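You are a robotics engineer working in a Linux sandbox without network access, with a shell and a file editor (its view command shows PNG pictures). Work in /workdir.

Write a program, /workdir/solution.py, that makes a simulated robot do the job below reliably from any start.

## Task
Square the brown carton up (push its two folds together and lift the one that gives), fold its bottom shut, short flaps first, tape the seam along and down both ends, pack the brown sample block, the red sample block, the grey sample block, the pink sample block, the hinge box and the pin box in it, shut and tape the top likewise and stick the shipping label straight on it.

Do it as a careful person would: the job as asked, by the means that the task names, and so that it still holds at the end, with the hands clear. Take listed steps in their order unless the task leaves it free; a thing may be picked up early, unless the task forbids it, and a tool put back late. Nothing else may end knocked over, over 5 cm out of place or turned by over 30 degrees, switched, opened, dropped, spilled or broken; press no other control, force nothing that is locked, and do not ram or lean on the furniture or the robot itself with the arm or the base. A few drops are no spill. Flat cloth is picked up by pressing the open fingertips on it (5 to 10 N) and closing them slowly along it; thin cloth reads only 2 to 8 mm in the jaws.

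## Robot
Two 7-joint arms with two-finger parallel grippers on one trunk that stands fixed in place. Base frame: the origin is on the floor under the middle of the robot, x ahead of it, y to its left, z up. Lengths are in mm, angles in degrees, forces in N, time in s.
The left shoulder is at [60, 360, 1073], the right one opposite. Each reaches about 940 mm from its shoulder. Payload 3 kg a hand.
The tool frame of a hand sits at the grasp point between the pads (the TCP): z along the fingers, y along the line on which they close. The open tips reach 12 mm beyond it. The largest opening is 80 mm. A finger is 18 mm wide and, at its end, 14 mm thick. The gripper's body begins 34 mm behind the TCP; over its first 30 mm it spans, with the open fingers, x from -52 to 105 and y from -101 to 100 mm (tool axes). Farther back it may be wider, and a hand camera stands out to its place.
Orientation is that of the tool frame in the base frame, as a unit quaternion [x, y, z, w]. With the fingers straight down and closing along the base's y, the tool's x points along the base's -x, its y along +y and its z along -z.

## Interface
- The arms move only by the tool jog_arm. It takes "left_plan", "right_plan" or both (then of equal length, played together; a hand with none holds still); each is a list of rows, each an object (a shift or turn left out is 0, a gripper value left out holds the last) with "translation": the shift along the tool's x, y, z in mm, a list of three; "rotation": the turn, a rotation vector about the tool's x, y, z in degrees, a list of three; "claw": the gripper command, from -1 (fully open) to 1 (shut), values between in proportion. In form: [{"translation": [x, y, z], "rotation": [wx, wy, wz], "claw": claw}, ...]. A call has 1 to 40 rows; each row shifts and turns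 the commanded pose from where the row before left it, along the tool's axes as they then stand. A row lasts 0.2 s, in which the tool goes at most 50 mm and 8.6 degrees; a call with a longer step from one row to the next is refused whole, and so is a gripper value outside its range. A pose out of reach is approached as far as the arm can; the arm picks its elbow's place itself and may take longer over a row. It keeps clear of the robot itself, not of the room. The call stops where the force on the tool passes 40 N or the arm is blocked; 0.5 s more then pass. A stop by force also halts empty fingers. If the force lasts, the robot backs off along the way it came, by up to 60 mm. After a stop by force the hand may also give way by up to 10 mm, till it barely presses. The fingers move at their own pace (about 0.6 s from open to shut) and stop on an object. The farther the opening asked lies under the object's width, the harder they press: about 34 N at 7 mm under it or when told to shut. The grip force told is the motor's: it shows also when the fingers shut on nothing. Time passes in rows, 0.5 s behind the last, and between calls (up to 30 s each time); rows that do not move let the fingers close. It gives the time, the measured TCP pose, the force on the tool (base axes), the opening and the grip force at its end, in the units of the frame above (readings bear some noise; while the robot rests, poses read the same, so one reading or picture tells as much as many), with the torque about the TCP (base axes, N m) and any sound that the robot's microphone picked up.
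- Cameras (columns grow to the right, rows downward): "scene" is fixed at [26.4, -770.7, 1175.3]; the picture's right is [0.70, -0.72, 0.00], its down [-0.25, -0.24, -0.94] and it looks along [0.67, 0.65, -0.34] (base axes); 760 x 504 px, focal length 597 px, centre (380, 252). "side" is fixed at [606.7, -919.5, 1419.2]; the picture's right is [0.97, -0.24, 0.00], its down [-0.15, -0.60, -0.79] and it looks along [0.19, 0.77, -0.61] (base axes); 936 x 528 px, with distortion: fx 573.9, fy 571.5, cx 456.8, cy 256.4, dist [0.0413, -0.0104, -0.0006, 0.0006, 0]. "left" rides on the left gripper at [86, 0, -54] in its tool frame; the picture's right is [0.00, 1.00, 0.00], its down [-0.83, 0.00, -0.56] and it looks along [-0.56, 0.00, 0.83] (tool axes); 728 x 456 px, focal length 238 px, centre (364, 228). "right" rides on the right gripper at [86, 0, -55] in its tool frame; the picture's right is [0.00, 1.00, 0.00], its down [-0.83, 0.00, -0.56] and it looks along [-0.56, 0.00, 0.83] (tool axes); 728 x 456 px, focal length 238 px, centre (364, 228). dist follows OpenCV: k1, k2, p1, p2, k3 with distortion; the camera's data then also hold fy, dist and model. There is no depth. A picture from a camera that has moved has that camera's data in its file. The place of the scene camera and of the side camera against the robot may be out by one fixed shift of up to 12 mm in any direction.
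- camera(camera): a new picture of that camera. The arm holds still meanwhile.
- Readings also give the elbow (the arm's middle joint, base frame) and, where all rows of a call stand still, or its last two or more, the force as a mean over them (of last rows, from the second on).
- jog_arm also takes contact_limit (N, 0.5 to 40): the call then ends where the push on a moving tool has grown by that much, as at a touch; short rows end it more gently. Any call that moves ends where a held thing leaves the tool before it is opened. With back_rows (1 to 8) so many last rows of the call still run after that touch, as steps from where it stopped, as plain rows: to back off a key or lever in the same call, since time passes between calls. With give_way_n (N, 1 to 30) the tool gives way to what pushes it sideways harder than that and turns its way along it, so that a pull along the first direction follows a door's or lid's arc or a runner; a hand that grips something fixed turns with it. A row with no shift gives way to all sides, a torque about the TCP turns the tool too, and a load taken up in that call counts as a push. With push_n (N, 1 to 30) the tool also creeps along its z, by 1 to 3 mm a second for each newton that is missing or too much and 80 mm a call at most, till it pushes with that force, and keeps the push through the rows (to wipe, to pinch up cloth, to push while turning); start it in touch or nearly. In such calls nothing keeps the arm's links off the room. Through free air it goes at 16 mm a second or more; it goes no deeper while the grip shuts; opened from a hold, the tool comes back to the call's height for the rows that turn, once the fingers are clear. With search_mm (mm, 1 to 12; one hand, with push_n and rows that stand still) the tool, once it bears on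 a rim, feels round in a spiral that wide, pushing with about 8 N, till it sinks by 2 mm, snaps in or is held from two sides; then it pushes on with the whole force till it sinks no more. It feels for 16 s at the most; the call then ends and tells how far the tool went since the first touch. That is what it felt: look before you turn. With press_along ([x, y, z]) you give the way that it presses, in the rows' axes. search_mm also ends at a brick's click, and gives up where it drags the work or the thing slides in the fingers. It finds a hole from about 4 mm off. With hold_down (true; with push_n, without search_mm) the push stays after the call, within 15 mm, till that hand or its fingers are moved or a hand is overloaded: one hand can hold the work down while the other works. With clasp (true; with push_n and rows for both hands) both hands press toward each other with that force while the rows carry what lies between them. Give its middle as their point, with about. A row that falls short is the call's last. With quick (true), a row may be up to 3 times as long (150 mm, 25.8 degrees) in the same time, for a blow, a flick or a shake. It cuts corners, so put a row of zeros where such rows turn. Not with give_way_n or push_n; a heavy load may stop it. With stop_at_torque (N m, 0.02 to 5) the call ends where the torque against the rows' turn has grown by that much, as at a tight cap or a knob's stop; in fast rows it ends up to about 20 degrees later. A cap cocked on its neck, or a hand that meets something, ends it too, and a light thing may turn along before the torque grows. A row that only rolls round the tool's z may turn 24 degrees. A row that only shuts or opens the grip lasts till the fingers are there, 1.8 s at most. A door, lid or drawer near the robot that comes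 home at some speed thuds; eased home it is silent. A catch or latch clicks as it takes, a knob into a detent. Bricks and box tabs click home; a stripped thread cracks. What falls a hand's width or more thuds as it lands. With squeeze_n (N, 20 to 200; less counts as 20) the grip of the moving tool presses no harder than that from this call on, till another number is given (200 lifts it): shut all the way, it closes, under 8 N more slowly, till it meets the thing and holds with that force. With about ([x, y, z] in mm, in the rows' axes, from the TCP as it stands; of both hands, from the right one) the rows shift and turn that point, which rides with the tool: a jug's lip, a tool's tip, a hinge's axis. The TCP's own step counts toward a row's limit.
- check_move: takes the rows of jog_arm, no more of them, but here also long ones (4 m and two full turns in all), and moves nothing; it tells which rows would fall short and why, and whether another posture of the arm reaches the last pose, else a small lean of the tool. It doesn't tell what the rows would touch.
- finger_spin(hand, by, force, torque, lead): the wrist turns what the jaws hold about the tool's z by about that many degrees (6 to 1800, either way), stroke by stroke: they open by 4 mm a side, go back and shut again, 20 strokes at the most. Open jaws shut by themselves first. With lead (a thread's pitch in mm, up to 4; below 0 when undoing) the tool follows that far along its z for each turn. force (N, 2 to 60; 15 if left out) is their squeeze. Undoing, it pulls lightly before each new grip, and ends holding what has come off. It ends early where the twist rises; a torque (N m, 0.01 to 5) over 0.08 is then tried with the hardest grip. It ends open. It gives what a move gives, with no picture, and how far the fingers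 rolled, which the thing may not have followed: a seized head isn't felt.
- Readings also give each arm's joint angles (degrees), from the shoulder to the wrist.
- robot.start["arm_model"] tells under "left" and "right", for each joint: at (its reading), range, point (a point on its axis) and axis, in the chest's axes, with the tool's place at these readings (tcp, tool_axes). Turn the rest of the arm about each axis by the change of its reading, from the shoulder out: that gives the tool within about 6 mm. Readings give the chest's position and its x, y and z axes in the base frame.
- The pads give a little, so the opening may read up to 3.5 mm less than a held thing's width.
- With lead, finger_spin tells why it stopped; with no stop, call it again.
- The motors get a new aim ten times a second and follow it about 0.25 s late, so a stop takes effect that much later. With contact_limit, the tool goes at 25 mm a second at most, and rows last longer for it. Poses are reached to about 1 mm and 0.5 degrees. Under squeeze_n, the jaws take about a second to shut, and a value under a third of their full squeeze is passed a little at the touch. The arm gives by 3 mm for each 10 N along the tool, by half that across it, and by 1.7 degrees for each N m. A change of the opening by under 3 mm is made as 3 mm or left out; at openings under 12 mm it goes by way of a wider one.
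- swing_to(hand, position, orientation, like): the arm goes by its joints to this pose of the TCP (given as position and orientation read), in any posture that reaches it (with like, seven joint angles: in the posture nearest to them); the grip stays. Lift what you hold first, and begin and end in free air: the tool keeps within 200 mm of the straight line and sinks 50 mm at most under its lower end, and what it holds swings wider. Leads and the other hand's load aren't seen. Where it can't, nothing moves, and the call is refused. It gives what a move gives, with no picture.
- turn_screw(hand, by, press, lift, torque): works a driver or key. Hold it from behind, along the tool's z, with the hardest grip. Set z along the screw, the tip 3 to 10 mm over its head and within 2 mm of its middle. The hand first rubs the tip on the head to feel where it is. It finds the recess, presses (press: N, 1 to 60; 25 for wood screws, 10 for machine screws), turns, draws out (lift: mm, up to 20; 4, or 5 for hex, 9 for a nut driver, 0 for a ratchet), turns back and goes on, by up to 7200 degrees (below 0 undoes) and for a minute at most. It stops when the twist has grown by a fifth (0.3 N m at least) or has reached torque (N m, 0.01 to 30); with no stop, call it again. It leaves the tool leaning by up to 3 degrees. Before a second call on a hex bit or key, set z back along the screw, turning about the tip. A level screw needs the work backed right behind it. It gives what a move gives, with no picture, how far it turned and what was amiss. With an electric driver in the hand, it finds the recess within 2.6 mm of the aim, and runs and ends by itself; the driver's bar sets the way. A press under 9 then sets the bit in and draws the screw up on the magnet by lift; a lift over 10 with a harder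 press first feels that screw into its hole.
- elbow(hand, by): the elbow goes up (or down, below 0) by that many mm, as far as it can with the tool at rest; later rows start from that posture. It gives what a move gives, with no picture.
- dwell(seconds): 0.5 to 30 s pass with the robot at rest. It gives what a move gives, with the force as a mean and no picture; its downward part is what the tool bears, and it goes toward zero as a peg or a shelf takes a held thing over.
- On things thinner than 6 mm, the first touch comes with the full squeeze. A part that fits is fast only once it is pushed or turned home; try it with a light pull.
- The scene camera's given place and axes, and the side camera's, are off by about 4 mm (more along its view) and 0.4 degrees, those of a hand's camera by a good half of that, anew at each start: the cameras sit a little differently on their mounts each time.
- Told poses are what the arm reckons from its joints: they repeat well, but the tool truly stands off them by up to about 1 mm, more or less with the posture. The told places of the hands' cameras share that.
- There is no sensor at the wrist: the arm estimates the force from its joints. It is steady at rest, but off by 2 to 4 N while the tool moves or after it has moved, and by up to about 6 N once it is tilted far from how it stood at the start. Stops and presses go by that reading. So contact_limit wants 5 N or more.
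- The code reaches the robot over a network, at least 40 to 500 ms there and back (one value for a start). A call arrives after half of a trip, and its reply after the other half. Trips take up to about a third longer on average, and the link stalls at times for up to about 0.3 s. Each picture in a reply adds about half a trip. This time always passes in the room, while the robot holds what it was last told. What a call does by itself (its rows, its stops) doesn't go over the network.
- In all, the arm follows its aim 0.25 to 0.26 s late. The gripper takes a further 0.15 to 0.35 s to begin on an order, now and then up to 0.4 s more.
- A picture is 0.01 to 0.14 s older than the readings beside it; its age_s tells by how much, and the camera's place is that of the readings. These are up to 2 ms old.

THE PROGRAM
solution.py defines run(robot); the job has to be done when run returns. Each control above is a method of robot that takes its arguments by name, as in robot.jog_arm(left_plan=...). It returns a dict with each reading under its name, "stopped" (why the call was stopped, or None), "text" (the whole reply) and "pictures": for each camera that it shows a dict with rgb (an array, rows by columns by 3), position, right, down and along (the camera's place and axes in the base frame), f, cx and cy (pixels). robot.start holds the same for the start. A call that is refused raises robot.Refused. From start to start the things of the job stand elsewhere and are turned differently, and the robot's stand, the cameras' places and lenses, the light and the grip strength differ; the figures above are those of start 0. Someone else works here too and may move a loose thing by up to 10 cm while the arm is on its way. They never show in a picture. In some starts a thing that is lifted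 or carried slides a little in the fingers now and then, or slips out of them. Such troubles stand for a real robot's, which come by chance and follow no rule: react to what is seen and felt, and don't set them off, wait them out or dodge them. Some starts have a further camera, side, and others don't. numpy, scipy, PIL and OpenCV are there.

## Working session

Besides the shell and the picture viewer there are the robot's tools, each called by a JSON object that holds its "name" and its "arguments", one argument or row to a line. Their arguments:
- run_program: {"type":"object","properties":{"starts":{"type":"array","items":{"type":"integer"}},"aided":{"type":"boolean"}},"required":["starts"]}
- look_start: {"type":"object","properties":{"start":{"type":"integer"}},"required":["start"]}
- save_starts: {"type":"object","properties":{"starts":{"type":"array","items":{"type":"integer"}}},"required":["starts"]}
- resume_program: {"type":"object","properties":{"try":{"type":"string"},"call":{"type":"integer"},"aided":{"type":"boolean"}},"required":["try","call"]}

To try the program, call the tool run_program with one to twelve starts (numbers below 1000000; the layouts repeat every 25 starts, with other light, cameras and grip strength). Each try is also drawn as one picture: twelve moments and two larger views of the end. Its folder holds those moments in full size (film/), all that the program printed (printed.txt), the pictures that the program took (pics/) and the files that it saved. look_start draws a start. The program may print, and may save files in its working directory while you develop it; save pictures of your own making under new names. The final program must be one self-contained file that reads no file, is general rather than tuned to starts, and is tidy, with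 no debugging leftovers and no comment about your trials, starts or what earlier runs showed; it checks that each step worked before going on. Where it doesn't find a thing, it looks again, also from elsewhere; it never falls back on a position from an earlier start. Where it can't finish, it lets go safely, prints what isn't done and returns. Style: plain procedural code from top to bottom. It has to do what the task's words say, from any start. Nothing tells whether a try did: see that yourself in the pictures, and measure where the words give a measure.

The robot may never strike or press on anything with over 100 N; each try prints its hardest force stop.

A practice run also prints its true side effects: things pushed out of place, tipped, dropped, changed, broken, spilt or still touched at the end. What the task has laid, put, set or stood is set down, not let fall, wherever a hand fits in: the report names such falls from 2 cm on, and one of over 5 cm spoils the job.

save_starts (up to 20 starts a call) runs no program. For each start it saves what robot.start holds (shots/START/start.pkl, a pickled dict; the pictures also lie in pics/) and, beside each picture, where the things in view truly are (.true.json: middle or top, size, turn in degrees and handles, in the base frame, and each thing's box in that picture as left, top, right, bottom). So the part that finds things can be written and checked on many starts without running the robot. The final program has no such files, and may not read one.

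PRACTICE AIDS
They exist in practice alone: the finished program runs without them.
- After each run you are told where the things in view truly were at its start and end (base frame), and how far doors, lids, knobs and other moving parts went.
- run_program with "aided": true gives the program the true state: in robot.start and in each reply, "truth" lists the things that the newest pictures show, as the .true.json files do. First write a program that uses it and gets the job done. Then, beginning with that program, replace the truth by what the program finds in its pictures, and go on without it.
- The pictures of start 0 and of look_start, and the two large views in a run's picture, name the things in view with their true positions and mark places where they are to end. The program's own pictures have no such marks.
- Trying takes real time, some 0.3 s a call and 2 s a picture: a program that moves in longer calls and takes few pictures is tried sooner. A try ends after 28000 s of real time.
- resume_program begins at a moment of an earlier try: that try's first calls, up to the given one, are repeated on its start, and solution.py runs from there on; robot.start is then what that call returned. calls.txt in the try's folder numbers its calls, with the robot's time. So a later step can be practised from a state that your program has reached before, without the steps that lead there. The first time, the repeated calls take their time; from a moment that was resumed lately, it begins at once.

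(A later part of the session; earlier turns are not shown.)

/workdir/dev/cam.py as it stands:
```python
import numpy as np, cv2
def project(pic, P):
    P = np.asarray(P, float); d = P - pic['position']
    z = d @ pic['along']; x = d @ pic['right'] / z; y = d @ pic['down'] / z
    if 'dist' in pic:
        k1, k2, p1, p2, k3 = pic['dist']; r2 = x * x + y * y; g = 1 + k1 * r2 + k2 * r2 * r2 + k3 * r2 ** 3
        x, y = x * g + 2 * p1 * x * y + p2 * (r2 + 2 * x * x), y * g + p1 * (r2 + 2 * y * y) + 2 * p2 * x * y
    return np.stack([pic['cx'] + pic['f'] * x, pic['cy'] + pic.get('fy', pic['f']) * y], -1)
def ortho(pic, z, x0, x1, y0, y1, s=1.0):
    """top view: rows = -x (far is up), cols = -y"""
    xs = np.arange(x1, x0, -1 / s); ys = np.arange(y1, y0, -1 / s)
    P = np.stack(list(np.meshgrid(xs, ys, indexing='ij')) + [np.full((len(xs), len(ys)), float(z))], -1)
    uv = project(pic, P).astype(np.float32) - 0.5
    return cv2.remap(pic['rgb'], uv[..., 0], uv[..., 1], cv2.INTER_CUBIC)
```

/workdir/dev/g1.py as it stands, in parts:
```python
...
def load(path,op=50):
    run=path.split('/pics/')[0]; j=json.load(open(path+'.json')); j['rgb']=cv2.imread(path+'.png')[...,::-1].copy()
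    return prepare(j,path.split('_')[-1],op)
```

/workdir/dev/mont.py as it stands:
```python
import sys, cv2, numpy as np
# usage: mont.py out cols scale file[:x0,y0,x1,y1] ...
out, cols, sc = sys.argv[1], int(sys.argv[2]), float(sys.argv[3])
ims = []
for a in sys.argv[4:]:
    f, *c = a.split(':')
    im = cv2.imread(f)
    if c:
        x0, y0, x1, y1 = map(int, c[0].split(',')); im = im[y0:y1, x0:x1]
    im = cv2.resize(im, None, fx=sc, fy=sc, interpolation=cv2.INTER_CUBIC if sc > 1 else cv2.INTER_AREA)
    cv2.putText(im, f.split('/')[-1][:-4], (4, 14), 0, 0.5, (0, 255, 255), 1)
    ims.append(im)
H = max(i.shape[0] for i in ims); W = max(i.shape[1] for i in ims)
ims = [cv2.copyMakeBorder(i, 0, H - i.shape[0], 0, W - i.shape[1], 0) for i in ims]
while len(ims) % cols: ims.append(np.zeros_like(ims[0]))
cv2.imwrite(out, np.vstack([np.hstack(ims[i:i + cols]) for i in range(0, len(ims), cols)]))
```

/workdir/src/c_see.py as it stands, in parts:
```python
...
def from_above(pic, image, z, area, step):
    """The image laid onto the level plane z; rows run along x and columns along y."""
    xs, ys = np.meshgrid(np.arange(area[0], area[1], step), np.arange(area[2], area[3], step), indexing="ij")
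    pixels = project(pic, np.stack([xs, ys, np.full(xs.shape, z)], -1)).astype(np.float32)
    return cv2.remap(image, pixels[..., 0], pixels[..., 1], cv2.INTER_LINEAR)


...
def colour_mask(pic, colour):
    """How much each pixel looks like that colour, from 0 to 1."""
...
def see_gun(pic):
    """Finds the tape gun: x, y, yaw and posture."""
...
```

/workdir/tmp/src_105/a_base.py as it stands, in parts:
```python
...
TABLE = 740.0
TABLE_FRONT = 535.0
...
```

```bash
cd /workdir && cat src/c_see.py
```

```text
# ---------------------------------------------------------------- seeing

AXES = ("right", "down", "along")
MOUNT = {"position": vec(85.6, 0, -54), "right": Y, "down": vec(-0.827, 0, -0.562), "along": vec(-0.562, 0, 0.827)}


def project(pic, points):
    rays = np.asarray(points, float) - pic["position"]
    depth = np.maximum(rays @ pic["along"], 5.0)
    column = pic["cx"] + pic["f"] * (rays @ pic["right"]) / depth
    row = pic["cy"] + pic["f"] * (rays @ pic["down"]) / depth
    return np.stack([column, row], -1) - 0.5


def silhouette(pic, parts, window=None, zoom=1.0):
    """The picture of some convex parts, as a mask over a window (left, top, width, height)."""
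    left, top, width, height = window or (0, 0) + pic["rgb"].shape[1::-1]
    mask = np.zeros((round(height * zoom), round(width * zoom)), np.uint8)
    for part in parts:
        corners = (np.clip(project(pic, part), -2000, 3000) - (left, top) + 0.5) * zoom - 0.5
        cv2.fillConvexPoly(mask, cv2.convexHull(np.round(corners * 16).astype(np.int32)), 255, cv2.LINE_8, 4)
    return mask


def from_above(pic, image, z, area, step):
    """The image laid onto the level plane z; rows run along x and columns along y."""
    xs, ys = np.meshgrid(np.arange(area[0], area[1], step), np.arange(area[2], area[3], step), indexing="ij")
    pixels = project(pic, np.stack([xs, ys, np.full(xs.shape, z)], -1)).astype(np.float32)
    return cv2.remap(image, pixels[..., 0], pixels[..., 1], cv2.INTER_LINEAR)


def prepare(pic, hand, opening):
    """Adds to a hand's picture which pixels are free of the hand, and its colours against the table's."""
    pic = dict(pic, **{key: np.array(pic[key], float) for key in MOUNT})
    turn = np.column_stack([pic[key] for key in AXES]) @ np.array([MOUNT[key] for key in AXES])
    pic["position"] += turn @ state.get((hand, "mount error"), np.zeros(3))
    parts = [cuboid((-32, -101, -45), (32, 101, -32))]
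    for s in (1, -1):
        parts.append(cuboid((-11, s * (opening / 2 - 3), -14), (11, s * (opening / 2 + 17), 14)))
        parts.append(cuboid((-12, s * (opening / 2 - 3), -36), (12, s * (opening / 2 + 30), -10)))
    pic["free"] = (silhouette(dict(pic, **MOUNT), parts) == 0).astype(np.float32)
    logs = np.log(cv2.GaussianBlur(pic["rgb"].astype(np.float32), (0, 0), 0.6) + 4)
    if (hand, "grey") not in state:
        area = (TABLE_FRONT + 10, 880, -800, 300)
        samples = from_above(pic, logs, TABLE, area, 4)[from_above(pic, pic["free"], TABLE, area, 4) > 0.99]
        state[hand, "grey"] = np.median(samples[np.ptp(samples, axis=1) < 0.35], axis=0)
    logs = logs - state[hand, "grey"]
    unclipped = ramp(pic["rgb"].min(-1).astype(np.float32), 250, 200)
    pic["red"], pic["blue"] = ((logs[..., k] - logs[..., 1]) * unclipped for k in (0, 2))
    pic["light"] = logs.mean(-1)
    return pic


def mount_error(pics):
    """How far a camera sits off its mount, from where the black pads of the open fingers show in its pictures."""
    def pads(shift):
        return [cuboid((-8.2, s * 39.9, -3.7), (8.2, s * 49.0, 11.1)) - shift for s in (1, -1)]

    light = np.max([pic["light"] for pic in pics], axis=0)
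    pic = dict(pics[0], free=np.ones_like(light), **MOUNT)
    black = np.percentile(light[silhouette(pic, pads(0)) > 0], 40)
    shift, quality = fit(pads, (0, 0, 0), (5, 5, 5), [(pic, ramp(light, black + 0.5, black + 0.2))], (8, 4, 2))
    return shift if quality > 0.6 else np.zeros(3)


def ramp(values, zero, one):
    return np.clip((values - zero) / (one - zero), 0, 1).astype(np.float32)


def colour_mask(pic, colour):
    """How much each pixel looks like that colour, from 0 to 1."""
    red, blue, light = pic["red"], pic["blue"], pic["light"]
    glaring = ramp(pic["rgb"][..., 0].astype(np.float32), 200, 225)
    if colour == "brown":
        tinted = ramp(red - blue, 0.2, 0.42) * ramp(blue, -0.08, -0.18) * ramp(red, -0.05, 0.05)
        return np.maximum(tinted, glaring * ramp(blue, -0.04, -0.09)) * ramp(red + blue, 0.45, 0.25)
    if colour == "red":
        return ramp(red, 0.25, 0.5) * ramp(red + blue, 0.2, 0.4)
    if colour == "pink":
        tinted = ramp(red + blue, 0.03, 0.12) * ramp(red, 0.03, 0.1) * ramp(blue, -0.25, -0.15)
        return np.maximum(tinted, glaring * ramp(blue, -0.08, -0.04)) * ramp(red, 0.55, 0.4)
    if colour == "blue":
        return ramp(blue - red, 0.25, 0.5) * ramp(blue, 0.0, 0.15)
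    if colour == "green":
        return ramp(-red - blue, 0.2, 0.45)
    small = cv2.resize(light, None, fx=0.25, fy=0.25, interpolation=cv2.INTER_AREA)
    around = cv2.medianBlur(np.uint8(np.clip(128 + 50 * small, 0, 255)), 55)
    lighter = light - cv2.resize((around.astype(np.float32) - 128) / 50, light.shape[::-1])
    clipped = ramp(pic["rgb"].min(-1).astype(np.float32), 215, 240)
    return ramp(np.hypot(red, blue), 0.2, 0.1) * np.maximum(ramp(lighter, 0.5, 0.8), clipped)


def fit(shape, guess, spread, views, blurs=(8, 4, 2, 1)):
    """Bends the parameters of shape till its silhouette covers the masks of views, [(picture, mask), ...].

    Gives the parameters, and the share of the outline that the masks bear out.
    """
    guess, spread = np.array(guess, float), np.array(spread, float)
    values = guess.copy()
    for blur in blurs:
        zoom, frames = min(1.0, 2.0 / blur), []
        for pic, mask in views:
            corners = project(pic, np.vstack(shape(values)))
            low = np.clip(corners.min(0) - 5 * blur - 10, 0, np.subtract(mask.shape[::-1], 32)).astype(int)
            size = (np.clip(corners.max(0) + 5 * blur + 10, low + 32, mask.shape[::-1]).astype(int) - low) // 16 * 16
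            crop = np.s_[low[1]:low[1] + size[1], low[0]:low[0] + size[0]]
            seen, free = (cv2.resize(image[crop], None, fx=zoom, fy=zoom, interpolation=cv2.INTER_AREA)
                          for image in (mask, pic["free"]))
            frames.append((pic, (*low, *size), seen, free))

        def misses(trial):
            parts, out = shape(trial), []
            for pic, window, seen, free in frames:
                drawn = cv2.resize(silhouette(pic, parts, window, 3 * zoom), seen.shape[::-1], interpolation=cv2.INTER_AREA)
                out.append(cv2.GaussianBlur((drawn / np.float32(255) - seen) * free, (0, 0), blur * zoom).ravel())
            return np.concatenate(out)

        size = 0.05 * blur
        for _ in range(8):
            slopes = np.array([misses(values + d) - misses(values - d) for d in np.diag(spread * size)]) / (2 * size)
            weight = 0.5 * np.eye(len(values))
            change = np.linalg.solve(slopes @ slopes.T + weight, weight @ ((guess - values) / spread) - slopes @ misses(values))
            values += change * spread
            if np.abs(change).max() < 0.01 * blur:
                break
    good = total = 0
    for pic, mask in views:
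        drawn = cv2.blur(silhouette(pic, shape(values)), (7, 7))
        for band, wanted in (((drawn > 190) & (drawn < 255), mask > 0.5), ((drawn > 0) & (drawn < 65), mask < 0.5)):
            good += (band * wanted * pic["free"]).sum()
            total += (band * pic["free"]).sum()
    return values, 2 * good / max(total, 60) - 1


def search(layers, area, step, yaws):
    """Where a pattern of rectangles fits best: (score, x, y, yaw).

    layers pairs each picture from above with its rectangles (weight, x0, x1, y0, y1).
    """
    reach = max(np.hypot(np.abs(box[1:3]).max(), np.abs(box[3:]).max()) for _, boxes in layers for box in boxes)
    half = int(reach / step) + 1
    xs, ys = np.mgrid[-half:half + 1, -half:half + 1] * step
    best = (-9.0, 0, 0, 0)
    for yaw in yaws:
        u, v = xs * cos(yaw) + ys * sin(yaw), ys * cos(yaw) - xs * sin(yaw)
        score = 0
        for image, boxes in layers:
            kernel = np.zeros(u.shape, np.float32)
            for weight, x0, x1, y0, y1 in boxes:
                inside = ramp(np.minimum(u - x0, x1 - u), -step / 2, step / 2) * ramp(np.minimum(v - y0, y1 - v), -step / 2, step / 2)
                kernel += weight * inside / inside.sum()
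            score = score + cv2.filter2D(image, -1, kernel, borderType=cv2.BORDER_CONSTANT)
        i, j = np.unravel_index(score.argmax(), score.shape)
        best = max(best, (float(score[i, j]), area[0] + i * step, area[2] + j * step, yaw))
    return best


# ---------------------------------------------------------------- the things of the job

BLOCK, SMALL_BOX = (70, 48, 22), (72, 45, 32)
ITEMS = {"brown sample block": ("brown", BLOCK), "red sample block": ("red", BLOCK),
         "grey sample block": ("grey", BLOCK), "pink sample block": ("pink", BLOCK),
         "hinge box": ("blue", SMALL_BOX), "pin box": ("green", SMALL_BOX)}
ON_PLATE, ON_BACK, ON_ROLL = range(3)


def flat_shape(values):
    """The flat carton by the middle of its outline; its folds run along its x."""
    return placed([cuboid((-50.5, -204.5, 9), (50.5, 204.5, 11)), cuboid((-135.5, -201, 9), (135.5, 201, 11))], *values)


def see_flat_carton(pic):
    mask = colour_mask(pic, "brown")
    area = (470, 1000, -800, 150)
    top = from_above(pic, (2 * mask - 1) * pic["free"], TABLE + 12, area, 6)
    _, *guess = search([(top, [(2, -136, 136, -205, 205), (-1, -156, 156, -225, 225)])], area, 6, range(-45, 46, 5))
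    return fit(flat_shape, guess, (10, 10, 3), [(pic, mask)], (4, 2, 1))


def stances(name):
    """An item's size along its x, y and z when it lies flat, stands on its side and stands on its end."""
    length, width, height = ITEMS[name][1]
    return (length, width, height), (length, height, width), (width, height, length)


def item_bounds(size):
    return (-size[0] / 2, -size[1] / 2, 0), (size[0] / 2, size[1] / 2, size[2])


def item_shape(size, values):
    return placed([cuboid(*item_bounds(size))], *values)


def see_grey_block(pic, size, area, step, yaws):
    """Finds the grey block by the edges of its top, which is only a little lighter than the table."""
    a, b = size[0] / 2 - 1, size[1] / 2 - 1
    images = pic["light"], cv2.erode(pic["free"], np.ones((7, 7))), ramp(np.hypot(pic["red"], pic["blue"]), 0.08, 0.16)
    light, free, tinted = (from_above(pic, image, TABLE + size[2], area, step) for image in images)
    edges = np.tanh((light - cv2.GaussianBlur(light, (0, 0), 4 / step)) / 0.08) * free
    outline = [(weight * (a + k) * (b + k) / (4 * (a + b)), -a - k, a + k, -b - k, b + k) for weight, k in ((2, 0), (-1, -4), (-1, 4))]
    score, *values = search([(edges, outline), (tinted, [(-2, 3 - a, a - 3, 3 - b, b - 3)])], area, step, yaws)
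    return vec(*values), float(ramp(np.array(score), 0.6, 1.3))


def see_item_near(pic, name, size, guess, blurs=(4, 2, 1)):
    """Fits an item of that size, with its white sticker, that is about at guess."""
    colour, (x, y, yaw) = ITEMS[name][0], guess
    if colour == "grey":
        return see_grey_block(pic, size, (x - 60, x + 60, y - 60, y + 60), 1, yaw + np.arange(-15, 16, 1.5))
    near = silhouette(pic, item_shape((size[0] + 6, size[1] - 2, size[2]), guess)) / np.float32(255)
    sticker = near * ramp(np.hypot(pic["red"], pic["blue"]), 0.3, 0.2) * ramp(pic["light"], 0.1, 0.4)
    return fit(lambda values: item_shape(size, values), guess, (8, 8, 12), [(pic, np.maximum(colour_mask(pic, colour), sticker))], blurs)


def see_item(pic, name, size, others):
    """Finds an item of that size on the table, outside the shapes of the others."""
    colour, a, b = ITEMS[name][0], size[0] / 2, size[1] / 2
    area = (TABLE_FRONT - 25, 940, -260, state["table end"] + 20)
    pic = dict(pic, free=pic["free"] * (silhouette(pic, others) == 0))
    if colour == "grey":
        return see_item_near(pic, name, size, see_grey_block(pic, size, area, 2, range(0, 180, 6))[0])
    body = from_above(pic, colour_mask(pic, colour) * pic["free"], TABLE + 0.6 * size[2], area, 3)
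    body = cv2.morphologyEx(cv2.medianBlur(body, 5), cv2.MORPH_CLOSE, np.ones((9, 9)))
    score, x, y, yaw = search([(body, [(3, -a, a, -b, b), (-3, -a - 16, a + 16, -b - 16, b + 16)])], area, 3, range(0, 180, 15))
    guesses = [see_item_near(pic, name, size, (x, y, yaw + turn), (8, 4))[0] for turn in (0, 45, 90, 135)]
    values, quality = max((see_item_near(pic, name, size, guess) for guess in guesses), key=lambda found: found[1])
    return values, quality if score > 0.6 else 0


def gun_shape(values, posture):
    """The red parts of the tape gun, by the middle of its handle; x runs toward the roller.

    After a slip it may lie on its back, with the side plate over most of the roll's hub, or stand on its roll.
    """
    if posture == ON_ROLL:
        return placed([cuboid((-59, -16, -11), (71, 16, 11)) @ rot(Y, 21) + 32 * Z], *values)
    if posture == ON_BACK:
        hub = disc((130, -27, 51), 36)
        return placed([cuboid((-59, -12, 9), (71, 10, 37)), hub[hub[:, 1] < -37]], *values)
    return placed([cuboid((-59, -10, 15), (71, 12, 43)), disc((130, 27, 53), 36)], *values)


def see_gun(pic):
    """Finds the tape gun: x, y, yaw and posture."""
    mask = colour_mask(pic, "red")
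    area = (500, 1000, -1000, -380)
    red = from_above(pic, (2 * mask - 1) * pic["free"], TABLE + 45, area, 4)
    tape = from_above(pic, (2 * colour_mask(pic, "brown") - 1) * pic["free"], TABLE + 80, area, 4)
    handle = [(1.5, -62, 62, -11, 11), (-1.5, -80, 62, -35, 35)]
    patterns = {ON_PLATE: [(red, handle + [(1, 104, 156, 1, 53)])],
                ON_BACK: [(red, handle + [(0.5, 112, 148, -60, -40), (-0.5, 104, 156, -30, 10)])],
                ON_ROLL: [(red, handle), (tape, [(0.9, 90, 160, -18, 18)])]}
    found = [(None, 0)]
    for posture, layers in patterns.items():
        score, *guess = search(layers, area, 4, range(-174, 181, 6))
        if score > 1.5:
            values, quality = fit(lambda values: gun_shape(values, posture), guess, (8, 8, 4), [(pic, mask)], (4, 2, 1))
            found.append((vec(*values, posture), quality * min(1, (score - 1) / 1.2)))
    return max(found, key=lambda candidate: candidate[1])


def see_roll(pics, hidden):
    """Finds the gun's roll of tape, however the gun lies, outside the hidden parts."""
    area = (TABLE_FRONT - 15, 1000, -900, -340)
    masks = [np.maximum(colour_mask(pic, "brown"), colour_mask(pic, "red")) * pic["free"] * (silhouette(pic, hidden) == 0) for pic in pics]
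    top = np.mean([from_above(pic, mask, TABLE + 55, area, 4) for pic, mask in zip(pics, masks)], axis=0)
    score, x, y, _ = search([(top, [(0.5, -25, 25, -25, 25), (0.5, -48, 48, -48, 48)])], area, 4, [0])
    return vec(x, y, TABLE) if score > 0.4 else None


def feeder_shape(values):
    """The feeder under the label at values, and the label's free end."""
    return placed([cuboid((-35, -62, 0), (87, 62, 77)), cuboid((-60, -41, 70), (0, 41, 77))], *values)


def see_label(pic, height=75, area=(700, 1050, -300, 300)):
    """Finds the label at that height over the table: on its feeder, unless told otherwise."""
    def shape(values, margin=0):
        return placed([cuboid((margin - 57, margin - 38, height), (57 - margin, 38 - margin, height))], *values)

    mask = cv2.morphologyEx(colour_mask(pic, "white"), cv2.MORPH_CLOSE, np.ones((5, 5)))
    top = from_above(pic, (2 * mask - 1) * pic["free"], TABLE + height, area, 4)
    score, *guess = search([(top, [(2, -57, 57, -38, 38), (-2, -72, 72, -53, 53)])], area, 4, range(-84, 91, 6))
    inside = silhouette(pic, shape(guess, 7)) / np.float32(255)
    values, quality = fit(shape, guess, (8, 8, 6), [(pic, np.maximum(mask, inside))], (2, 1))
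    return values, quality if score > 1.1 else 0


def see_table_end(pic):
    """The y at which the table ends on the left."""
    area = (TABLE_FRONT + 10, 900, 270, 560)
    top = from_above(pic, np.dstack([pic["light"], 3 * pic["blue"]]), TABLE, area, 2)
    edges = np.median(np.abs(top[:, 2:] - top[:, :-2]).sum(-1), axis=0)
    return area[2] + 2 * int(np.argmax(edges > 0.5 * edges.max()))


def carton_parts(shear, upper, lower):
    """The panels of the carton, stood on end about the middle of its walls, with its length along y.

    upper and lower are the angles of the near, far, left and right flaps: 0 in line with the wall, 90 shut.
    """
    side, normal = vec(sin(shear), -cos(shear), 0), vec(cos(shear), sin(shear), 0)
    walls = ((-85 * side, Y, -X), (85 * side, Y, X), (120 * Y, side, normal), (-120 * Y, side, -normal))
    parts = []
    for i, (middle, along, out) in enumerate(walls):
        wall, flap, hinge = (121, 119, 51) if i < 2 else (86, 80, 47)
        parts.append(middle + cuboid((-wall, 0, -hinge), (wall, 3.5, hinge)) @ [along, out, Z])
        for end, angle in ((Z, upper[i]), (-Z, lower[i])):
            axes = [along, out * cos(angle) + end * sin(angle), end * cos(angle) - out * sin(angle)]
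            parts.append(middle + hinge * end + cuboid((-flap, 0, 0), (flap, 3.5, 85)) @ axes)
    return parts


OPEN, SHUT = (0, 0, 0, 0), (90, 90, 90, 90)


def carton_pose(values, lying, lower):
    """The middle of the carton's walls, and its axes; a lying carton has its upper end toward the robot."""
    x, y, yaw, shear = values[:4]
    if lying:
        return vec(x, y, TABLE + 3.5 + 85 * sin(shear)), rot(Z, yaw) @ rot(Y, -90)
    return vec(x, y, TABLE + (52.5 if lower == SHUT else 137)), rot(Z, yaw)


def carton_shape(values, lower, lying=False):
    middle, turn = carton_pose(values, lying, lower)
    return [part @ turn.T + middle for part in carton_parts(values[3], values[4:], lower)]


def see_carton(pics, guess, upper, lower, lying=False):
    """Fits the opened carton: x, y, yaw, shear and the angles of its upper flaps."""
    def refine(values, blurs):
        return fit(lambda values: carton_shape(values, lower, lying), values, (10, 10, 4, 6, 6, 6, 6, 6), views, blurs)

    views = [(pic, colour_mask(pic, "brown")) for pic in pics]
    rough, _ = fit(lambda place: carton_shape([*place, guess[3], *upper], lower, lying), guess[:3], (20, 20, 8), views, (32, 16, 8))
    values, quality = refine([*rough, guess[3], *upper], (8, 4, 2, 1))
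    if upper[2] > upper[0]:
        for short_flaps in ((0, 90), (90, 0), (0, 0)):
            other, other_quality = refine([*values[:6], *short_flaps], (2,))
            if other_quality > quality + 0.02:
                values, quality = other, other_quality
    return values, quality
```

```bash
cd /workdir && cat src/a_base.py src/b_arm.py
```

```text
"""Erects a flat carton, tapes its bottom, packs it, tapes its top and labels it.

Lengths are in mm, angles in degrees. A pose is a pair (position, rotation matrix) in the base frame.
"""
import re

import cv2
import numpy as np
from scipy.spatial.transform import Rotation

X, Y, Z = np.eye(3)
DOWN = np.diag([-1.0, 1.0, -1.0])
HANDS = ("left", "right")
SIDE = {"left": 1, "right": -1}

TABLE = 740.0
TABLE_FRONT = 535.0

state = {}


class Trouble(Exception):
    """A step that could not be done."""


# ---------------------------------------------------------------- geometry

def vec(*values):
    return np.array(values, float)


def unit(v):
    return np.asarray(v, float) / np.linalg.norm(v)


def sin(angle):
    return np.sin(np.radians(angle))


def cos(angle):
    return np.cos(np.radians(angle))


def wrap(angle, period=360):
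    return (angle + period / 2) % period - period / 2


def rot(axis, angle):
    return Rotation.from_rotvec(unit(axis) * np.radians(angle)).as_matrix()


def tool(z, x):
    """The rotation of a hand whose fingers point along z and whose camera stands out toward x."""
    z = unit(z)
    x = unit(x - z * np.dot(x, z))
    return np.column_stack([x, np.cross(z, x), z])


def cuboid(low, high):
    return np.array([[x, y, z] for x in (low[0], high[0]) for y in (low[1], high[1]) for z in (low[2], high[2])], float)


def lattice(low, high, step=13):
    grid = np.meshgrid(*(np.linspace(a, b, int(np.ceil(abs(b - a) / step)) + 1) for a, b in zip(low, high)))
    return np.stack(grid, -1).reshape(-1, 3)


def disc(centre, radius):
    angles = np.arange(0, 360, 12)
    return np.asarray(centre, float) + radius * np.column_stack([cos(angles), sin(angles), 0 * angles])


def placed(parts, x, y, yaw, z=TABLE):
    turn = rot(Z, yaw)
    return [part @ turn.T + vec(x, y, z) for part in parts]


# ---------------------------------------------------------------- the arms

LINKS = ((0, 333, 0), (0, 0, -90), (0, 316, 90), (82.5, 0, 90), (-82.5, 384, -90), (0, 0, 90), (88, 0, 90))
LOWEST = vec(-164, -99, -164, -174, -164, 1, -164)
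HIGHEST = vec(164, 99, 164, -6, 164, 213, 164)
REST = {"left": (vec(560, 150, 1100), DOWN), "right": (vec(540, -600, 1100), DOWN)}


def shoulder(hand):
    return vec(60, 360 * SIDE[hand], 1073)


def link_angles(hand, readings):
    s = -SIDE[hand]
    return vec(s, 1, s, -1, s, -1, s) * readings + vec(0, 0, 0, 0, 0, 180, 45 * s)


def tool_pose(hand, angles):
    position, turn = shoulder(hand) - 333 * Z, np.eye(3)
    for (offset, length, twist), angle in zip(LINKS, angles):
        position = position + offset * turn[:, 0]
        turn = turn @ rot(X, twist) @ rot(Z, angle)
        position = position + length * turn[:, 2]
    return position + 207 * turn[:, 2], turn @ rot(Z, 180 + 45 * SIDE[hand])


def postures(hand, pose):
    """All sets of link angles that reach the pose, for every second degree of the last joint."""
    def back(turn, angles):
        return turn @ Rotation.from_rotvec(-np.nan_to_num(angles)[:, None] * Z).as_matrix()

    position, turn = pose[:2]
    quarter = rot(X, 90)
    q7 = np.radians(np.arange(-164, 165, 2))
    link6 = back(turn @ rot(Z, -180 - 45 * SIDE[hand]), q7) @ quarter.T
    span = shoulder(hand) - (position - 207 * turn[:, 2] - 88 * link6[:, :, 0])
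    span6 = np.einsum("nji,nj->ni", link6, span)
    upper, lower = np.hypot(316, 82.5), np.hypot(384, 82.5)
    found = []
    with np.errstate(invalid="ignore"):
        q4 = np.arccos((upper ** 2 + lower ** 2 - (span ** 2).sum(1)) / (2 * upper * lower))
        q4 += np.arctan2(316, 82.5) + np.arctan2(384, 82.5) - 2 * np.pi
        across = 82.5 - 82.5 * np.cos(q4) - 316 * np.sin(q4)
        bend = np.arccos((82.5 * np.sin(q4) - 316 * np.cos(q4) - 384) / np.hypot(span6[:, 0], span6[:, 1]))
        for wrist in (1, -1):
            q6 = (np.arctan2(span6[:, 0], span6[:, 1]) + wrist * bend) % (2 * np.pi)
            link5 = back(link6, q6) @ quarter.T
            span5 = np.einsum("nji,nj->ni", link5, span)
            q5 = np.arctan2(-span5[:, 1] / across, span5[:, 0] / across)
            link3 = back(back(link5, q5) @ quarter, q4) @ quarter.T
            for k in (1, -1):
                q1 = np.arctan2(k * link3[:, 1, 2], k * link3[:, 0, 2])
                q2 = k * np.arccos(np.clip(link3[:, 2, 2], -1, 1))
                q3 = np.arctan2(k * link3[:, 2, 1], -k * link3[:, 2, 0])
                found.append(np.degrees(np.column_stack([q1, q2, q3, q4, q5, q6, q7])))
        found = np.vstack(found)
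        return found[((found > LOWEST) & (found < HIGHEST)).all(1)]


def joint_room(angles):
    return np.minimum(angles - LOWEST, HIGHEST - angles)


def leeway(hand, pose):
    """How far the joints can keep off their limits in that pose; 0 if it is out of reach."""
    return joint_room(postures(hand, pose)).min(1).max(initial=0)


def reachable(hand, pose):
    """Whether the arm gets there elbow up, with room left in all its joints."""
    found = postures(hand, pose)
    return bool(((joint_room(found).min(1) > 14) & (np.abs(found[:, 2]) < 50) & (np.abs(found[:, 4]) < 90)).any())


def note(reply):
    state["now"].update(reply)
    state["heard"] += " ".join(re.findall(r"heard: (.*)", reply["text"])) + " "
    return reply


def measured(hand):
    now = state["now"]
    return np.array(now[hand + "_position"], float), Rotation.from_quat(now[hand + "_orientation"]).as_matrix()


def opening(hand):
    return state["now"][hand + "_opening"]


def aim(hand):
    """The pose that the hand was last told to take."""
    return state[hand, "aim"]


def shifted(pose, shift, *width):
    return (pose[0] + shift, pose[1], *width)


def rows_to(start, goal, steps):
    spin = Rotation.from_matrix(start[1].T @ goal[1]).as_rotvec() / steps
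    rows = []
    for k in range(steps):
        turn = start[1] @ Rotation.from_rotvec(spin * k).as_matrix()
        rows.append({"translation": (turn.T @ (goal[0] - start[0]) / steps).tolist(), "rotation": np.degrees(spin).tolist()})
        if len(goal) > 2:
            rows[-1]["claw"] = float(np.clip(1 - goal[2] / 40, -1, 1))
    return rows


def move(left=None, right=None, speed=200, turn=40, until_lost=False, **options):
    """Leads the hands in step through waypoints (position, rotation[, opening]).

    Gives True if a touch under contact_limit ended the move or, with until_lost, the loss of what it held. Other stops are a Trouble.
    A stop also takes the press off a hand that holds something down, so that hand is then told its pose again.
    """
    paths = {hand: path if isinstance(path, list) else [path] for hand, path in zip(HANDS, (left, right)) if path}
    count = max(len(path) for path in paths.values())
    paths = {hand: path + path[-1:] * (count - len(path)) for hand, path in paths.items()}
    first = 0
    for _ in range(8):
        rows, waypoint_of_row = {hand: [] for hand in paths}, []
        for i in range(first, count):
            legs = {hand: (path[i - 1] if i > first else aim(hand), path[i]) for hand, path in paths.items()}
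            seconds = max(max(np.linalg.norm(b[0] - a[0]) / speed, np.degrees(Rotation.from_matrix(a[1].T @ b[1]).magnitude()) / turn)
                          for a, b in legs.values())
            steps = max(1, int(np.ceil(seconds / 0.2 - 1e-6)))
            waypoint_of_row += [i] * steps
            for hand, (a, b) in legs.items():
                rows[hand] += rows_to(a, b, steps)
        for done in range(0, len(waypoint_of_row), 40):
            reply = note(state["robot"].jog_arm(**{hand + "_plan": rows[hand][done:done + 40] for hand in rows}, **options))
            stop = reply["stopped"] or "".join(re.findall(r".*out of reach.*", reply["text"]))
            if stop:
                break
        else:
            state.update({(hand, "aim"): path[-1][:2] for hand, path in paths.items()})
            return False
        eased = {hand: aim(hand) for hand in HANDS if hand not in paths and np.linalg.norm(aim(hand)[0] - measured(hand)[0]) > 2}
        state.update({(hand, "aim"): measured(hand) for hand in (HANDS if reply["stopped"] else paths)})
        touched = "as much as was asked" in stop or ("contact_limit" in options and "passed its limit" in stop and "back" not in stop)
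        lost = until_lost and all(opening(hand) < 10 for hand in paths)
        if not touched and not lost and "held thing left" not in stop:
            raise Trouble(stop)
        if eased:
            move(**eased, speed=30)
        if touched or lost:
            return True
        first = waypoint_of_row[min(done + int(re.search(r"row (\d+)", stop).group(1)), len(waypoint_of_row)) - 1]
    raise Trouble("the move was stopped again and again")


def move_both(steps, **options):
    """Like move, for a list of steps that each hold a waypoint for either hand."""
    return move(*([step[hand] for step in steps] for hand in HANDS), **options)


def settle(*hands):
    """Takes the pose of a hand that rests in free air for the one that it was told, which clears errors that add up."""
    note(state["robot"].dwell(seconds=0.5))
    state.update({(hand, "aim"): measured(hand) for hand in hands})


def grip(hand, width, **options):
    move(**{hand: shifted(aim(hand), 0, width)}, **options)


def hand_points(position, turn, width):
    """Points all over a hand in that pose."""
    boxes = [((-32, -101, -104), (32, 101, -34)), ((-52, -22, -94), (-32, 22, -34)), ((67, -18, -73), (105, 18, -35)),
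             ((-46, -46, -260), (46, 46, -104))]
    for s in (1, -1):
        boxes += [((-9, s * width / 2, -12), (9, s * (width / 2 + 14), 12)), ((-10, s * (width / 2 + 3), -34), (10, s * (width / 2 + 26), -12))]
    return np.vstack([lattice(*box) for box in boxes]) @ turn.T + position


def depth_in_carton(pose):
    """How far a hand in that pose would have to be raised to keep well clear of the opened carton."""
    if not state["shape"]:
        return 0
    corners, points = (points @ rot(Z, state["carton"][2]) for points in (np.vstack(carton_as_seen()), hand_points(*pose, 80)))
    low, high = corners.min(0) - 20, corners.max(0) + 20
    return (high[2] - points[((points > low) & (points < high)).all(1), 2]).max(initial=0)


def glide(hand, goal, like=None):
    """Waypoints to goal along which all joints turn evenly, to the posture nearest to the present one or to like.

    Where that way would sag or graze the carton, it is raised.
    """
    start = link_angles(hand, state["now"][hand + "_joint angles"])
    found = postures(hand, goal)
    if not len(found):
        raise Trouble(f"the {hand} arm can't reach {np.round(goal[0])}")
    wanted = start if like is None else like
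    cost = ((found - wanted) ** 2).sum(1) + 6 * (np.maximum(0, 30 - joint_room(found)) ** 2).sum(1)
    if like is None:
        cost += 3 * (found[:, [2, 4]] ** 2).sum(1) + 1e6 * (joint_room(found).min(1) < 12)
    change = found[cost.argmin()] - start
    steps = int(max(np.abs(change).max() / 7, np.linalg.norm(goal[0] - aim(hand)[0]) / 36)) + 1
    floor = min(goal[0][2], aim(hand)[0][2])
    way = [tool_pose(hand, start + change * k / steps) for k in range(1, steps)]
    way = [(np.maximum(position, (-np.inf, -np.inf, floor)), turn) for position, turn in way]
    depths, ks = vec(*map(depth_in_carton, way)), np.arange(1, steps)
    lifts = [min((depths - 15 * np.abs(ks - k)).max(), 35 * k, 35 * (steps - k)) for k in ks]
    return [shifted(pose, lift * Z, *goal[2:]) for pose, lift in zip(way, lifts)] + [goal]


def travel(left=None, right=None, like=(None, None), **options):
    """Takes the hands through free air."""
    move(*(goal and glide(hand, goal, posture) for hand, goal, posture in zip(HANDS, (left, right), like)), speed=240, turn=42, **options)


def raised(hand, pose, z):
    """The pose at height z, drawn toward the shoulder if the arm doesn't reach that far up there."""
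    inward = unit(vec(*(shoulder(hand) - pose[0])[:2], 0))
    poses = [(vec(*pose[0][:2], z) + pull * inward, *pose[1:]) for pull in range(0, 121, 10)]
    return next((above for above in poses if leeway(hand, shifted(above, -4 * inward)) > 10), poses[0])


def rise(hand, z, **options):
    start = aim(hand)
    if start[0][2] < z:
        move(**{hand: [raised(hand, start, height) for height in (min(start[0][2] + 110, z), z)]}, **options)


def facing(hand, eye, target):
    """A pose that puts a hand's camera at eye, or as near to it as the arm can, looking at target."""
    for shift in sorted(lattice((-60, -60, 0), (60, 60, 90), 30), key=np.linalg.norm):
        along = unit(target - eye - shift)
        right = unit(np.cross(Z, along))
        turn = np.column_stack([right, np.cross(along, right), along]) @ np.array([unit(MOUNT[key]) for key in AXES])
        pose = eye + shift - turn @ MOUNT["position"], turn
        if leeway(hand, pose) > 20:
            return pose
    raise Trouble(f"the {hand} hand's camera can't be brought to {np.round(eye)}")


def arm_shape(hand):
    """The fingers, the gripper, the wrist and the forearm, generously."""
    position, turn = measured(hand)
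    half = opening(hand) / 2
    parts = [cuboid((-13, s * (half - 4), -36), (13, s * (half + 22), 16)) for s in (1, -1)]
    parts += [cuboid((-36, -105, -108), (36, 105, -30)), cuboid((-56, -26, -100), (109, 26, -30)), cuboid((-60, -60, -290), (60, 60, -100))]
    ball = cuboid((-80, -80, -80), (80, 80, 80))
    return [part @ turn.T + position for part in parts] + [np.vstack([ball + position - 230 * turn[:, 2], ball + state["now"][hand + "_elbow"]])]


def look(hand):
    """A picture from a hand's camera, with the other arm masked out."""
    pic = prepare(note(state["robot"].camera(camera=hand))["pictures"][hand], hand, opening(hand))
    ahead = [part for part in arm_shape(HANDS[hand == "left"]) if ((part - pic["position"]) @ pic["along"]).min() > 10]
    pic["free"] *= silhouette(pic, ahead) == 0
    return pic
```

```bash
cd /workdir && P=runs/112_start309/pics; python dev/mont.py tmp/a.png 2 1.0 $P/174_right.png $P/205_right.png $P/207_right.png $P/209_right.png $P/211_right.png $P/400_right.png; cat dev/g1.py; cat $P/207_right.json
```

```text
import sys,json,pickle; sys.path.insert(0,'/workdir'); sys.path.insert(0,'/workdir/dev')
import numpy as np, cv2
exec(open('/workdir/solution.py').read().split('# ======== debug layer')[0])
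import cam
np.set_printoptions(precision=1,suppress=True,linewidth=200)
def load(path,op=50):
    run=path.split('/pics/')[0]; j=json.load(open(path+'.json')); j['rgb']=cv2.imread(path+'.png')[...,::-1].copy()
    return prepare(j,path.split('_')[-1],op)
{"position": [671.1, -520.1, 1125.4], "right": [0.0066, 1.0, -0.0052], "down": [0.9434, -0.0046, 0.3315], "along": [0.3315, -0.0072, -0.9434], "f": 237.5, "cx": 364.0, "cy": 228.0, "age_s": 0.018}
```

View /workdir/tmp/a.png

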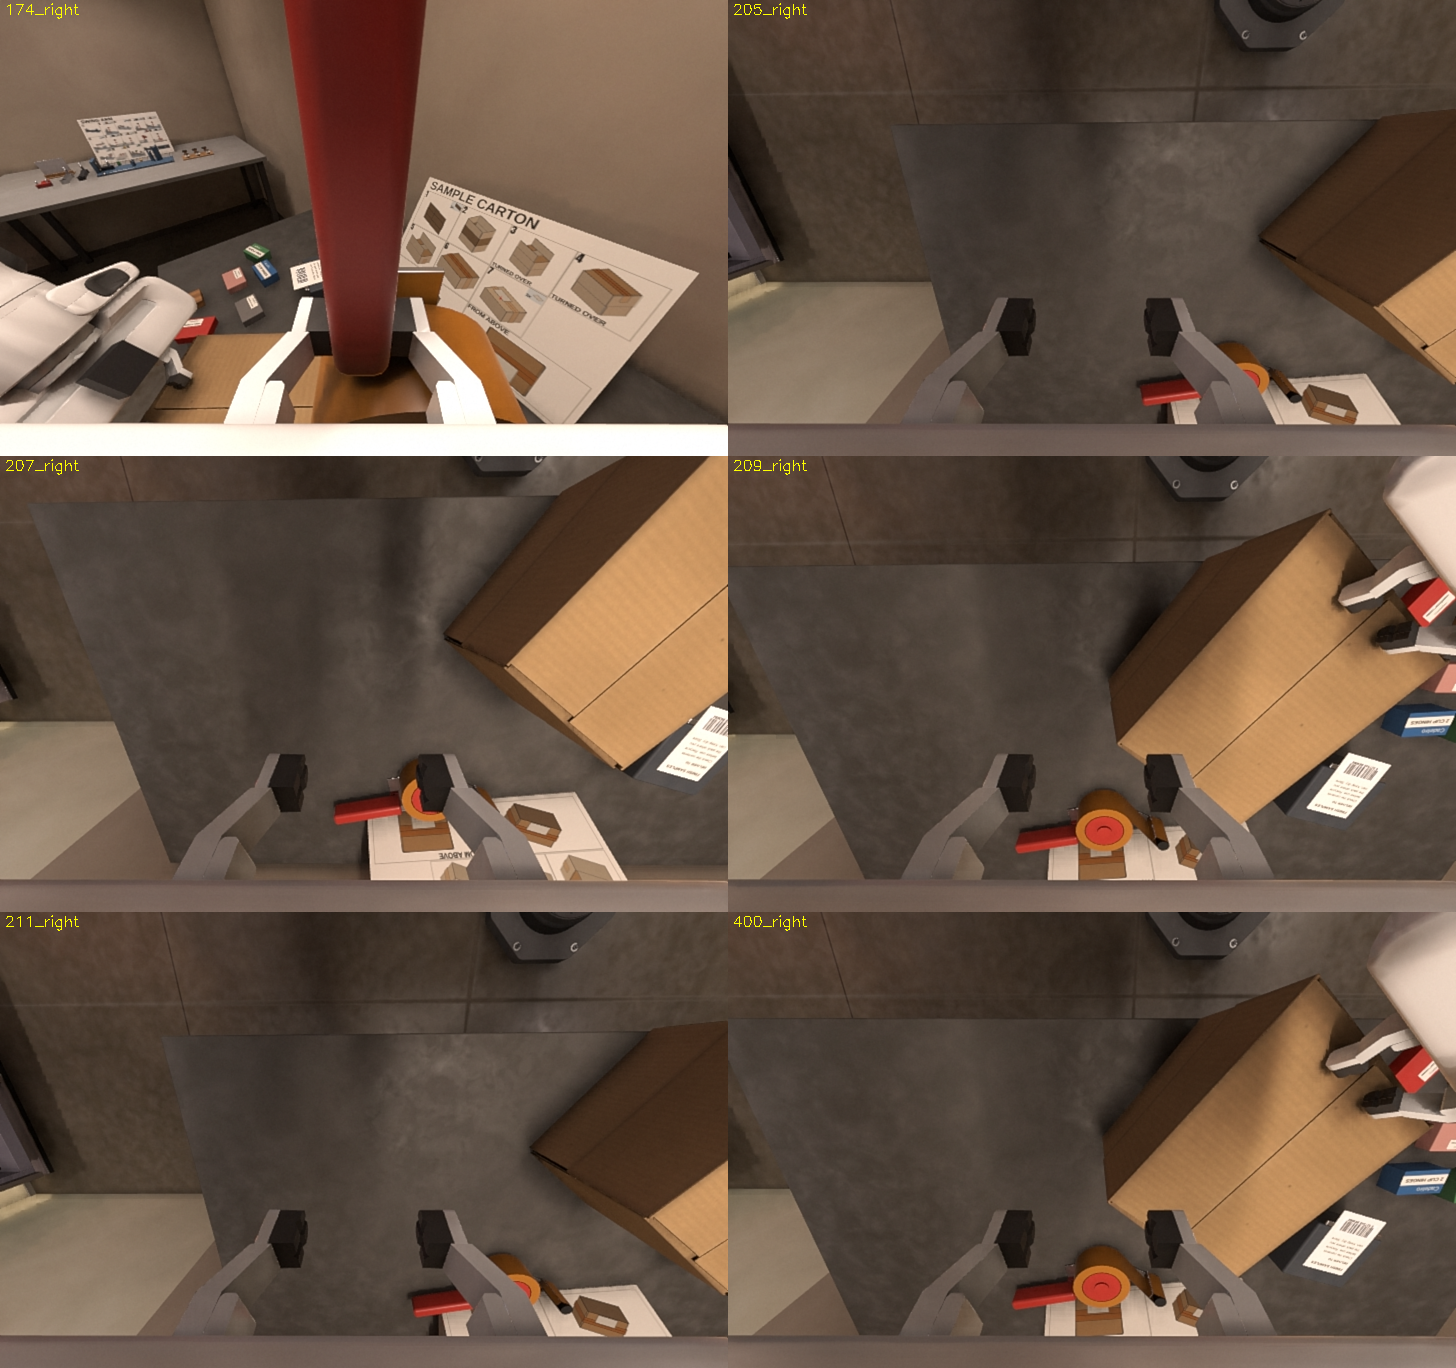

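```bash
cd /workdir && cat > tmp/s309.py <<'E'
exec(open('/workdir/dev/g1.py').read())
P='runs/112_start309/pics/'
load(P+'003_right',80)
pics=[load(P+n+'_right') for n in ('205','207','209')]
def hit(pic,c,r,z):
    d=pic['along']+pic['right']*(c-pic['cx'])/pic['f']+pic['down']*(r-pic['cy'])/pic['f']
    return pic['position']+d*(z-pic['position'][2])/d[2]
p=pics[2]
print('roll',hit(p,376,374,TABLE+53),'handle end',hit(p,290,391,TABLE+43),hit(p,346,382,TABLE+43), 'roller', hit(p,433,388,TABLE+60))
print('leaflet foot',hit(p,322,402,TABLE+5),hit(p,466,368,TABLE+5))
for p in pics: print(see_gun(p))
area = (TABLE_FRONT - 15, 1100, -900, -340)
masks = [np.maximum(colour_mask(pic, "brown"), colour_mask(pic, "red")) * pic["free"] for pic in pics]
tops=[from_above(pic, mask, TABLE + 55, area, 4) for pic, mask in zip(pics, masks)]
cv2.imwrite('tmp/a.png',cv2.resize(np.hstack(tops)*255,None,fx=3,fy=3))
E
python tmp/s309.py; python - <<'E'
import json,glob
for s in (9,14):
    j=json.load(open(glob.glob(f'/workdir/shots/{s}/pics/*scene.true.json')[0]))
    print(json.dumps(j)[:2500])
E
```

```text
roll [1001.7 -402.4  793. ] handle end [1060.3 -574.9  783. ] [1035.4 -461.   783. ] roller [1029.1 -294.2  800. ]
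leaflet foot [1147.5 -522.5  745. ] [1043.7 -207.8  745. ]
(None, 0)
(None, 0)
(None, 0)
{"time_s": 0.0, "things": [{"name": "brown carton", "centre": [669.0, -239.0, 742.0], "size": [240.0, 101.0, 4.0], "yaw": -89.0, "tilt": 0, "foot_top_z": [740.0, 743.0]}, {"name": "sample block", "centre": [603.0, -41.0, 751.0], "size": [70.0, 48.0, 22.0], "yaw": -126.0, "tilt": 0, "foot_top_z": [740.0, 762.0], "box": [267, 276, 301, 308]}, {"name": "brown carton inside", "top": [625.0, -240.0, 828.0], "size": [228.0, 158.0], "yaw": -89.0}, {"name": "sample block", "centre": [604.0, 65.0, 751.0], "size": [70.0, 48.0, 22.0], "yaw": 149.0, "tilt": 0, "foot_top_z": [740.0, 762.0], "box": [219, 263, 266, 288]}, {"name": "sample block", "centre": [741.0, 5.0, 751.0], "size": [70.0, 48.0, 22.0], "yaw": 126.0, "tilt": 0, "foot_top_z": [740.0, 762.0], "box": [306, 253, 352, 275]}, {"name": "sample block", "centre": [712.0, 172.0, 751.0], "size": [70.0, 48.0, 22.0], "yaw": 90.0, "tilt": 0, "foot_top_z": [740.0, 762.0], "box": [234, 236, 278, 260]}, {"name": "hinge box", "centre": [788.0, 137.0, 756.0], "size": [72.0, 45.0, 32.0], "yaw": -86.0, "tilt": 0, "foot_top_z": [740.0, 772.0], "box": [278, 227, 322, 254]}, {"name": "pin box", "centre": [796.0, 236.0, 756.0], "size": [72.0, 45.0, 32.0], "yaw": -71.0, "tilt": 0, "foot_top_z": [740.0, 772.0], "box": [249, 218, 292, 242]}, {"name": "shipping label", "centre": [879.0, -8.0, 815.0], "size": [76.0, 114.0, 0.0], "yaw": -107.0, "tilt": 0, "foot_top_z": [814.0, 816.0], "box": [352, 207, 427, 224]}, {"name": "brown carton left bottom flap", "centre": [578.0, -206.0, 749.0], "handles": [[544.0, -234.0, 750.0]], "moves": "turns", "axis": [0.02, -1.0, 0.03], "pivot": [622.0, -205.0, 749.0], "now": 0.0, "shut_open": [90.0, 0.0], "box": [283, 305, 417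, 358]}, {"name": "brown carton front bottom flap", "centre": [575.0, -241.0, 742.0], "handles": [[540.0, -203.0, 742.0]], "moves": "turns", "axis": [-0.02, 1.0, 0.0], "pivot": [618.0, -240.0, 742.0], "now": 0.0, "shut_open": [90.0, 0.0], "box": [281, 325, 424, 387]}, {"name": "brown carton back bottom flap", "centre": [579.0, -411.0, 752.0], "handles": [[545.0, -451.0, 752.0]], "moves": "turns", "axis": [0.02, -1.0, 0.0], "pivot": [622.0, -410.0, 752.0], "now": 0.0, "shut_open": [90.0, 0.0], "box": [375, 336, 595, 438]}, {"name": "brown carton left wall", "centre": [668.0, -204.0, 749.0], "moves": "turns", "axis": [-1.0, -0.02, 0.0], "pivot": [670.0, -289.0, 750.0], "now": 2.0, "shut_open": [90.0, 0.0], "box": [326, 288, 459, 335]}, {"name": "brown carton right bottom flap", "
{"time_s": 0.0, "things": [{"name": "brown carton", "centre": [735.0, -205.0, 742.0], "size": [240.0, 101.0, 4.0], "yaw": -90.0, "tilt": 0, "foot_top_z": [740.0, 743.0]}, {"name": "sample block", "centre": [632.0, -15.0, 751.0], "size": [70.0, 48.0, 22.0], "yaw": 78.0, "tilt": 0, "foot_top_z": [740.0, 762.0], "box": [257, 278, 295, 307]}, {"name": "brown carton inside", "top": [690.0, -205.0, 828.0], "size": [228.0, 158.0], "yaw": -90.0}, {"name": "sample block", "centre": [740.0, 197.0, 751.0], "size": [70.0, 48.0, 22.0], "yaw": -101.0, "tilt": 0, "foot_top_z": [740.0, 762.0], "box": [265, 243, 297, 264]}, {"name": "sample block", "centre": [717.0, -14.0, 751.0], "size": [70.0, 48.0, 22.0], "yaw": -176.0, "tilt": 0, "foot_top_z": [740.0, 762.0], "box": [296, 270, 345, 296]}, {"name": "sample block", "centre": [628.0, 195.0, 751.0], "size": [70.0, 48.0, 22.0], "yaw": -164.0, "tilt": 0, "foot_top_z": [740.0, 762.0], "box": [204, 251, 250, 274]}, {"name": "hinge box", "centre": [889.0, 128.0, 756.0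], "size": [72.0, 45.0, 32.0], "yaw": 14.0, "tilt": 0, "foot_top_z": [740.0, 772.0], "box": [341, 239, 353, 258]}, {"name": "pin box", "centre": [772.0, 51.0, 756.0], "size": [72.0, 45.0, 32.0], "yaw": -3.0, "tilt": 0, "foot_top_z": [740.0, 772.0], "box": [307, 252, 353, 276]}, {"name": "shipping label", "centre": [865.0, 25.0, 815.0], "size": [76.0, 114.0, 0.0], "yaw": -90.0, "tilt": 0, "foot_top_z": [814.0, 816.0], "box": [344, 223, 416, 240]}, {"name": "brown carton back bottom flap", "centre": [641.0, -375.0, 752.0], "handles": [[606.0, -414.0, 752.0]], "moves": "turns", "axis": [0.0, -1.0, 0.0], "pivot": [684.0, -375.0, 752.0], "now": 0.0, "shut_open": [90.0, 0.0], "box": [331, 333, 508, 430]}, {"name": "brown carton front bottom flap", "centre": [641.0, -205.0, 742.0], "handles": [[606.0, -166.0, 742.0]], "moves": "turns", "axis": [0.0, 1.0, 0.0], "pivot": [684.0, -205.0, 742.0], "now": 0.0, "shut_open": [90.0, 0.0], "box": [276, 314, 365, 375]}, {"name": "brown carton left bottom flap", "centre": [645.0, -170.0, 749.0], "handles": [[610.0, -197.0, 750.0]], "moves": "turns", "axis": [0.0, -1.0, 0.03], "pivot": [688.0, -170.0, 749.0], "now": 0.0, "shut_open": [90.0, 0.0], "box": [278, 300, 385, 347]}, {"name": "brown carton right bottom flap", "centre": [645.0, -410.0, 745.0], "handles": [[610.0, -383.0, 744.0]], "moves": "turns", "axis": [0.0, 1.0, -0.03], "pivot": [688.0, -410.0, 745.0], "now": -0.0, "shut_open": [90.0, 0.0], "box": [363, 373, 510, 433]}, {"[ WARN:0@1.268] global loadsave.cpp:1063 imwrite_ Unsupported depth image for selected encoder is fallbacked to CV_8U.
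```

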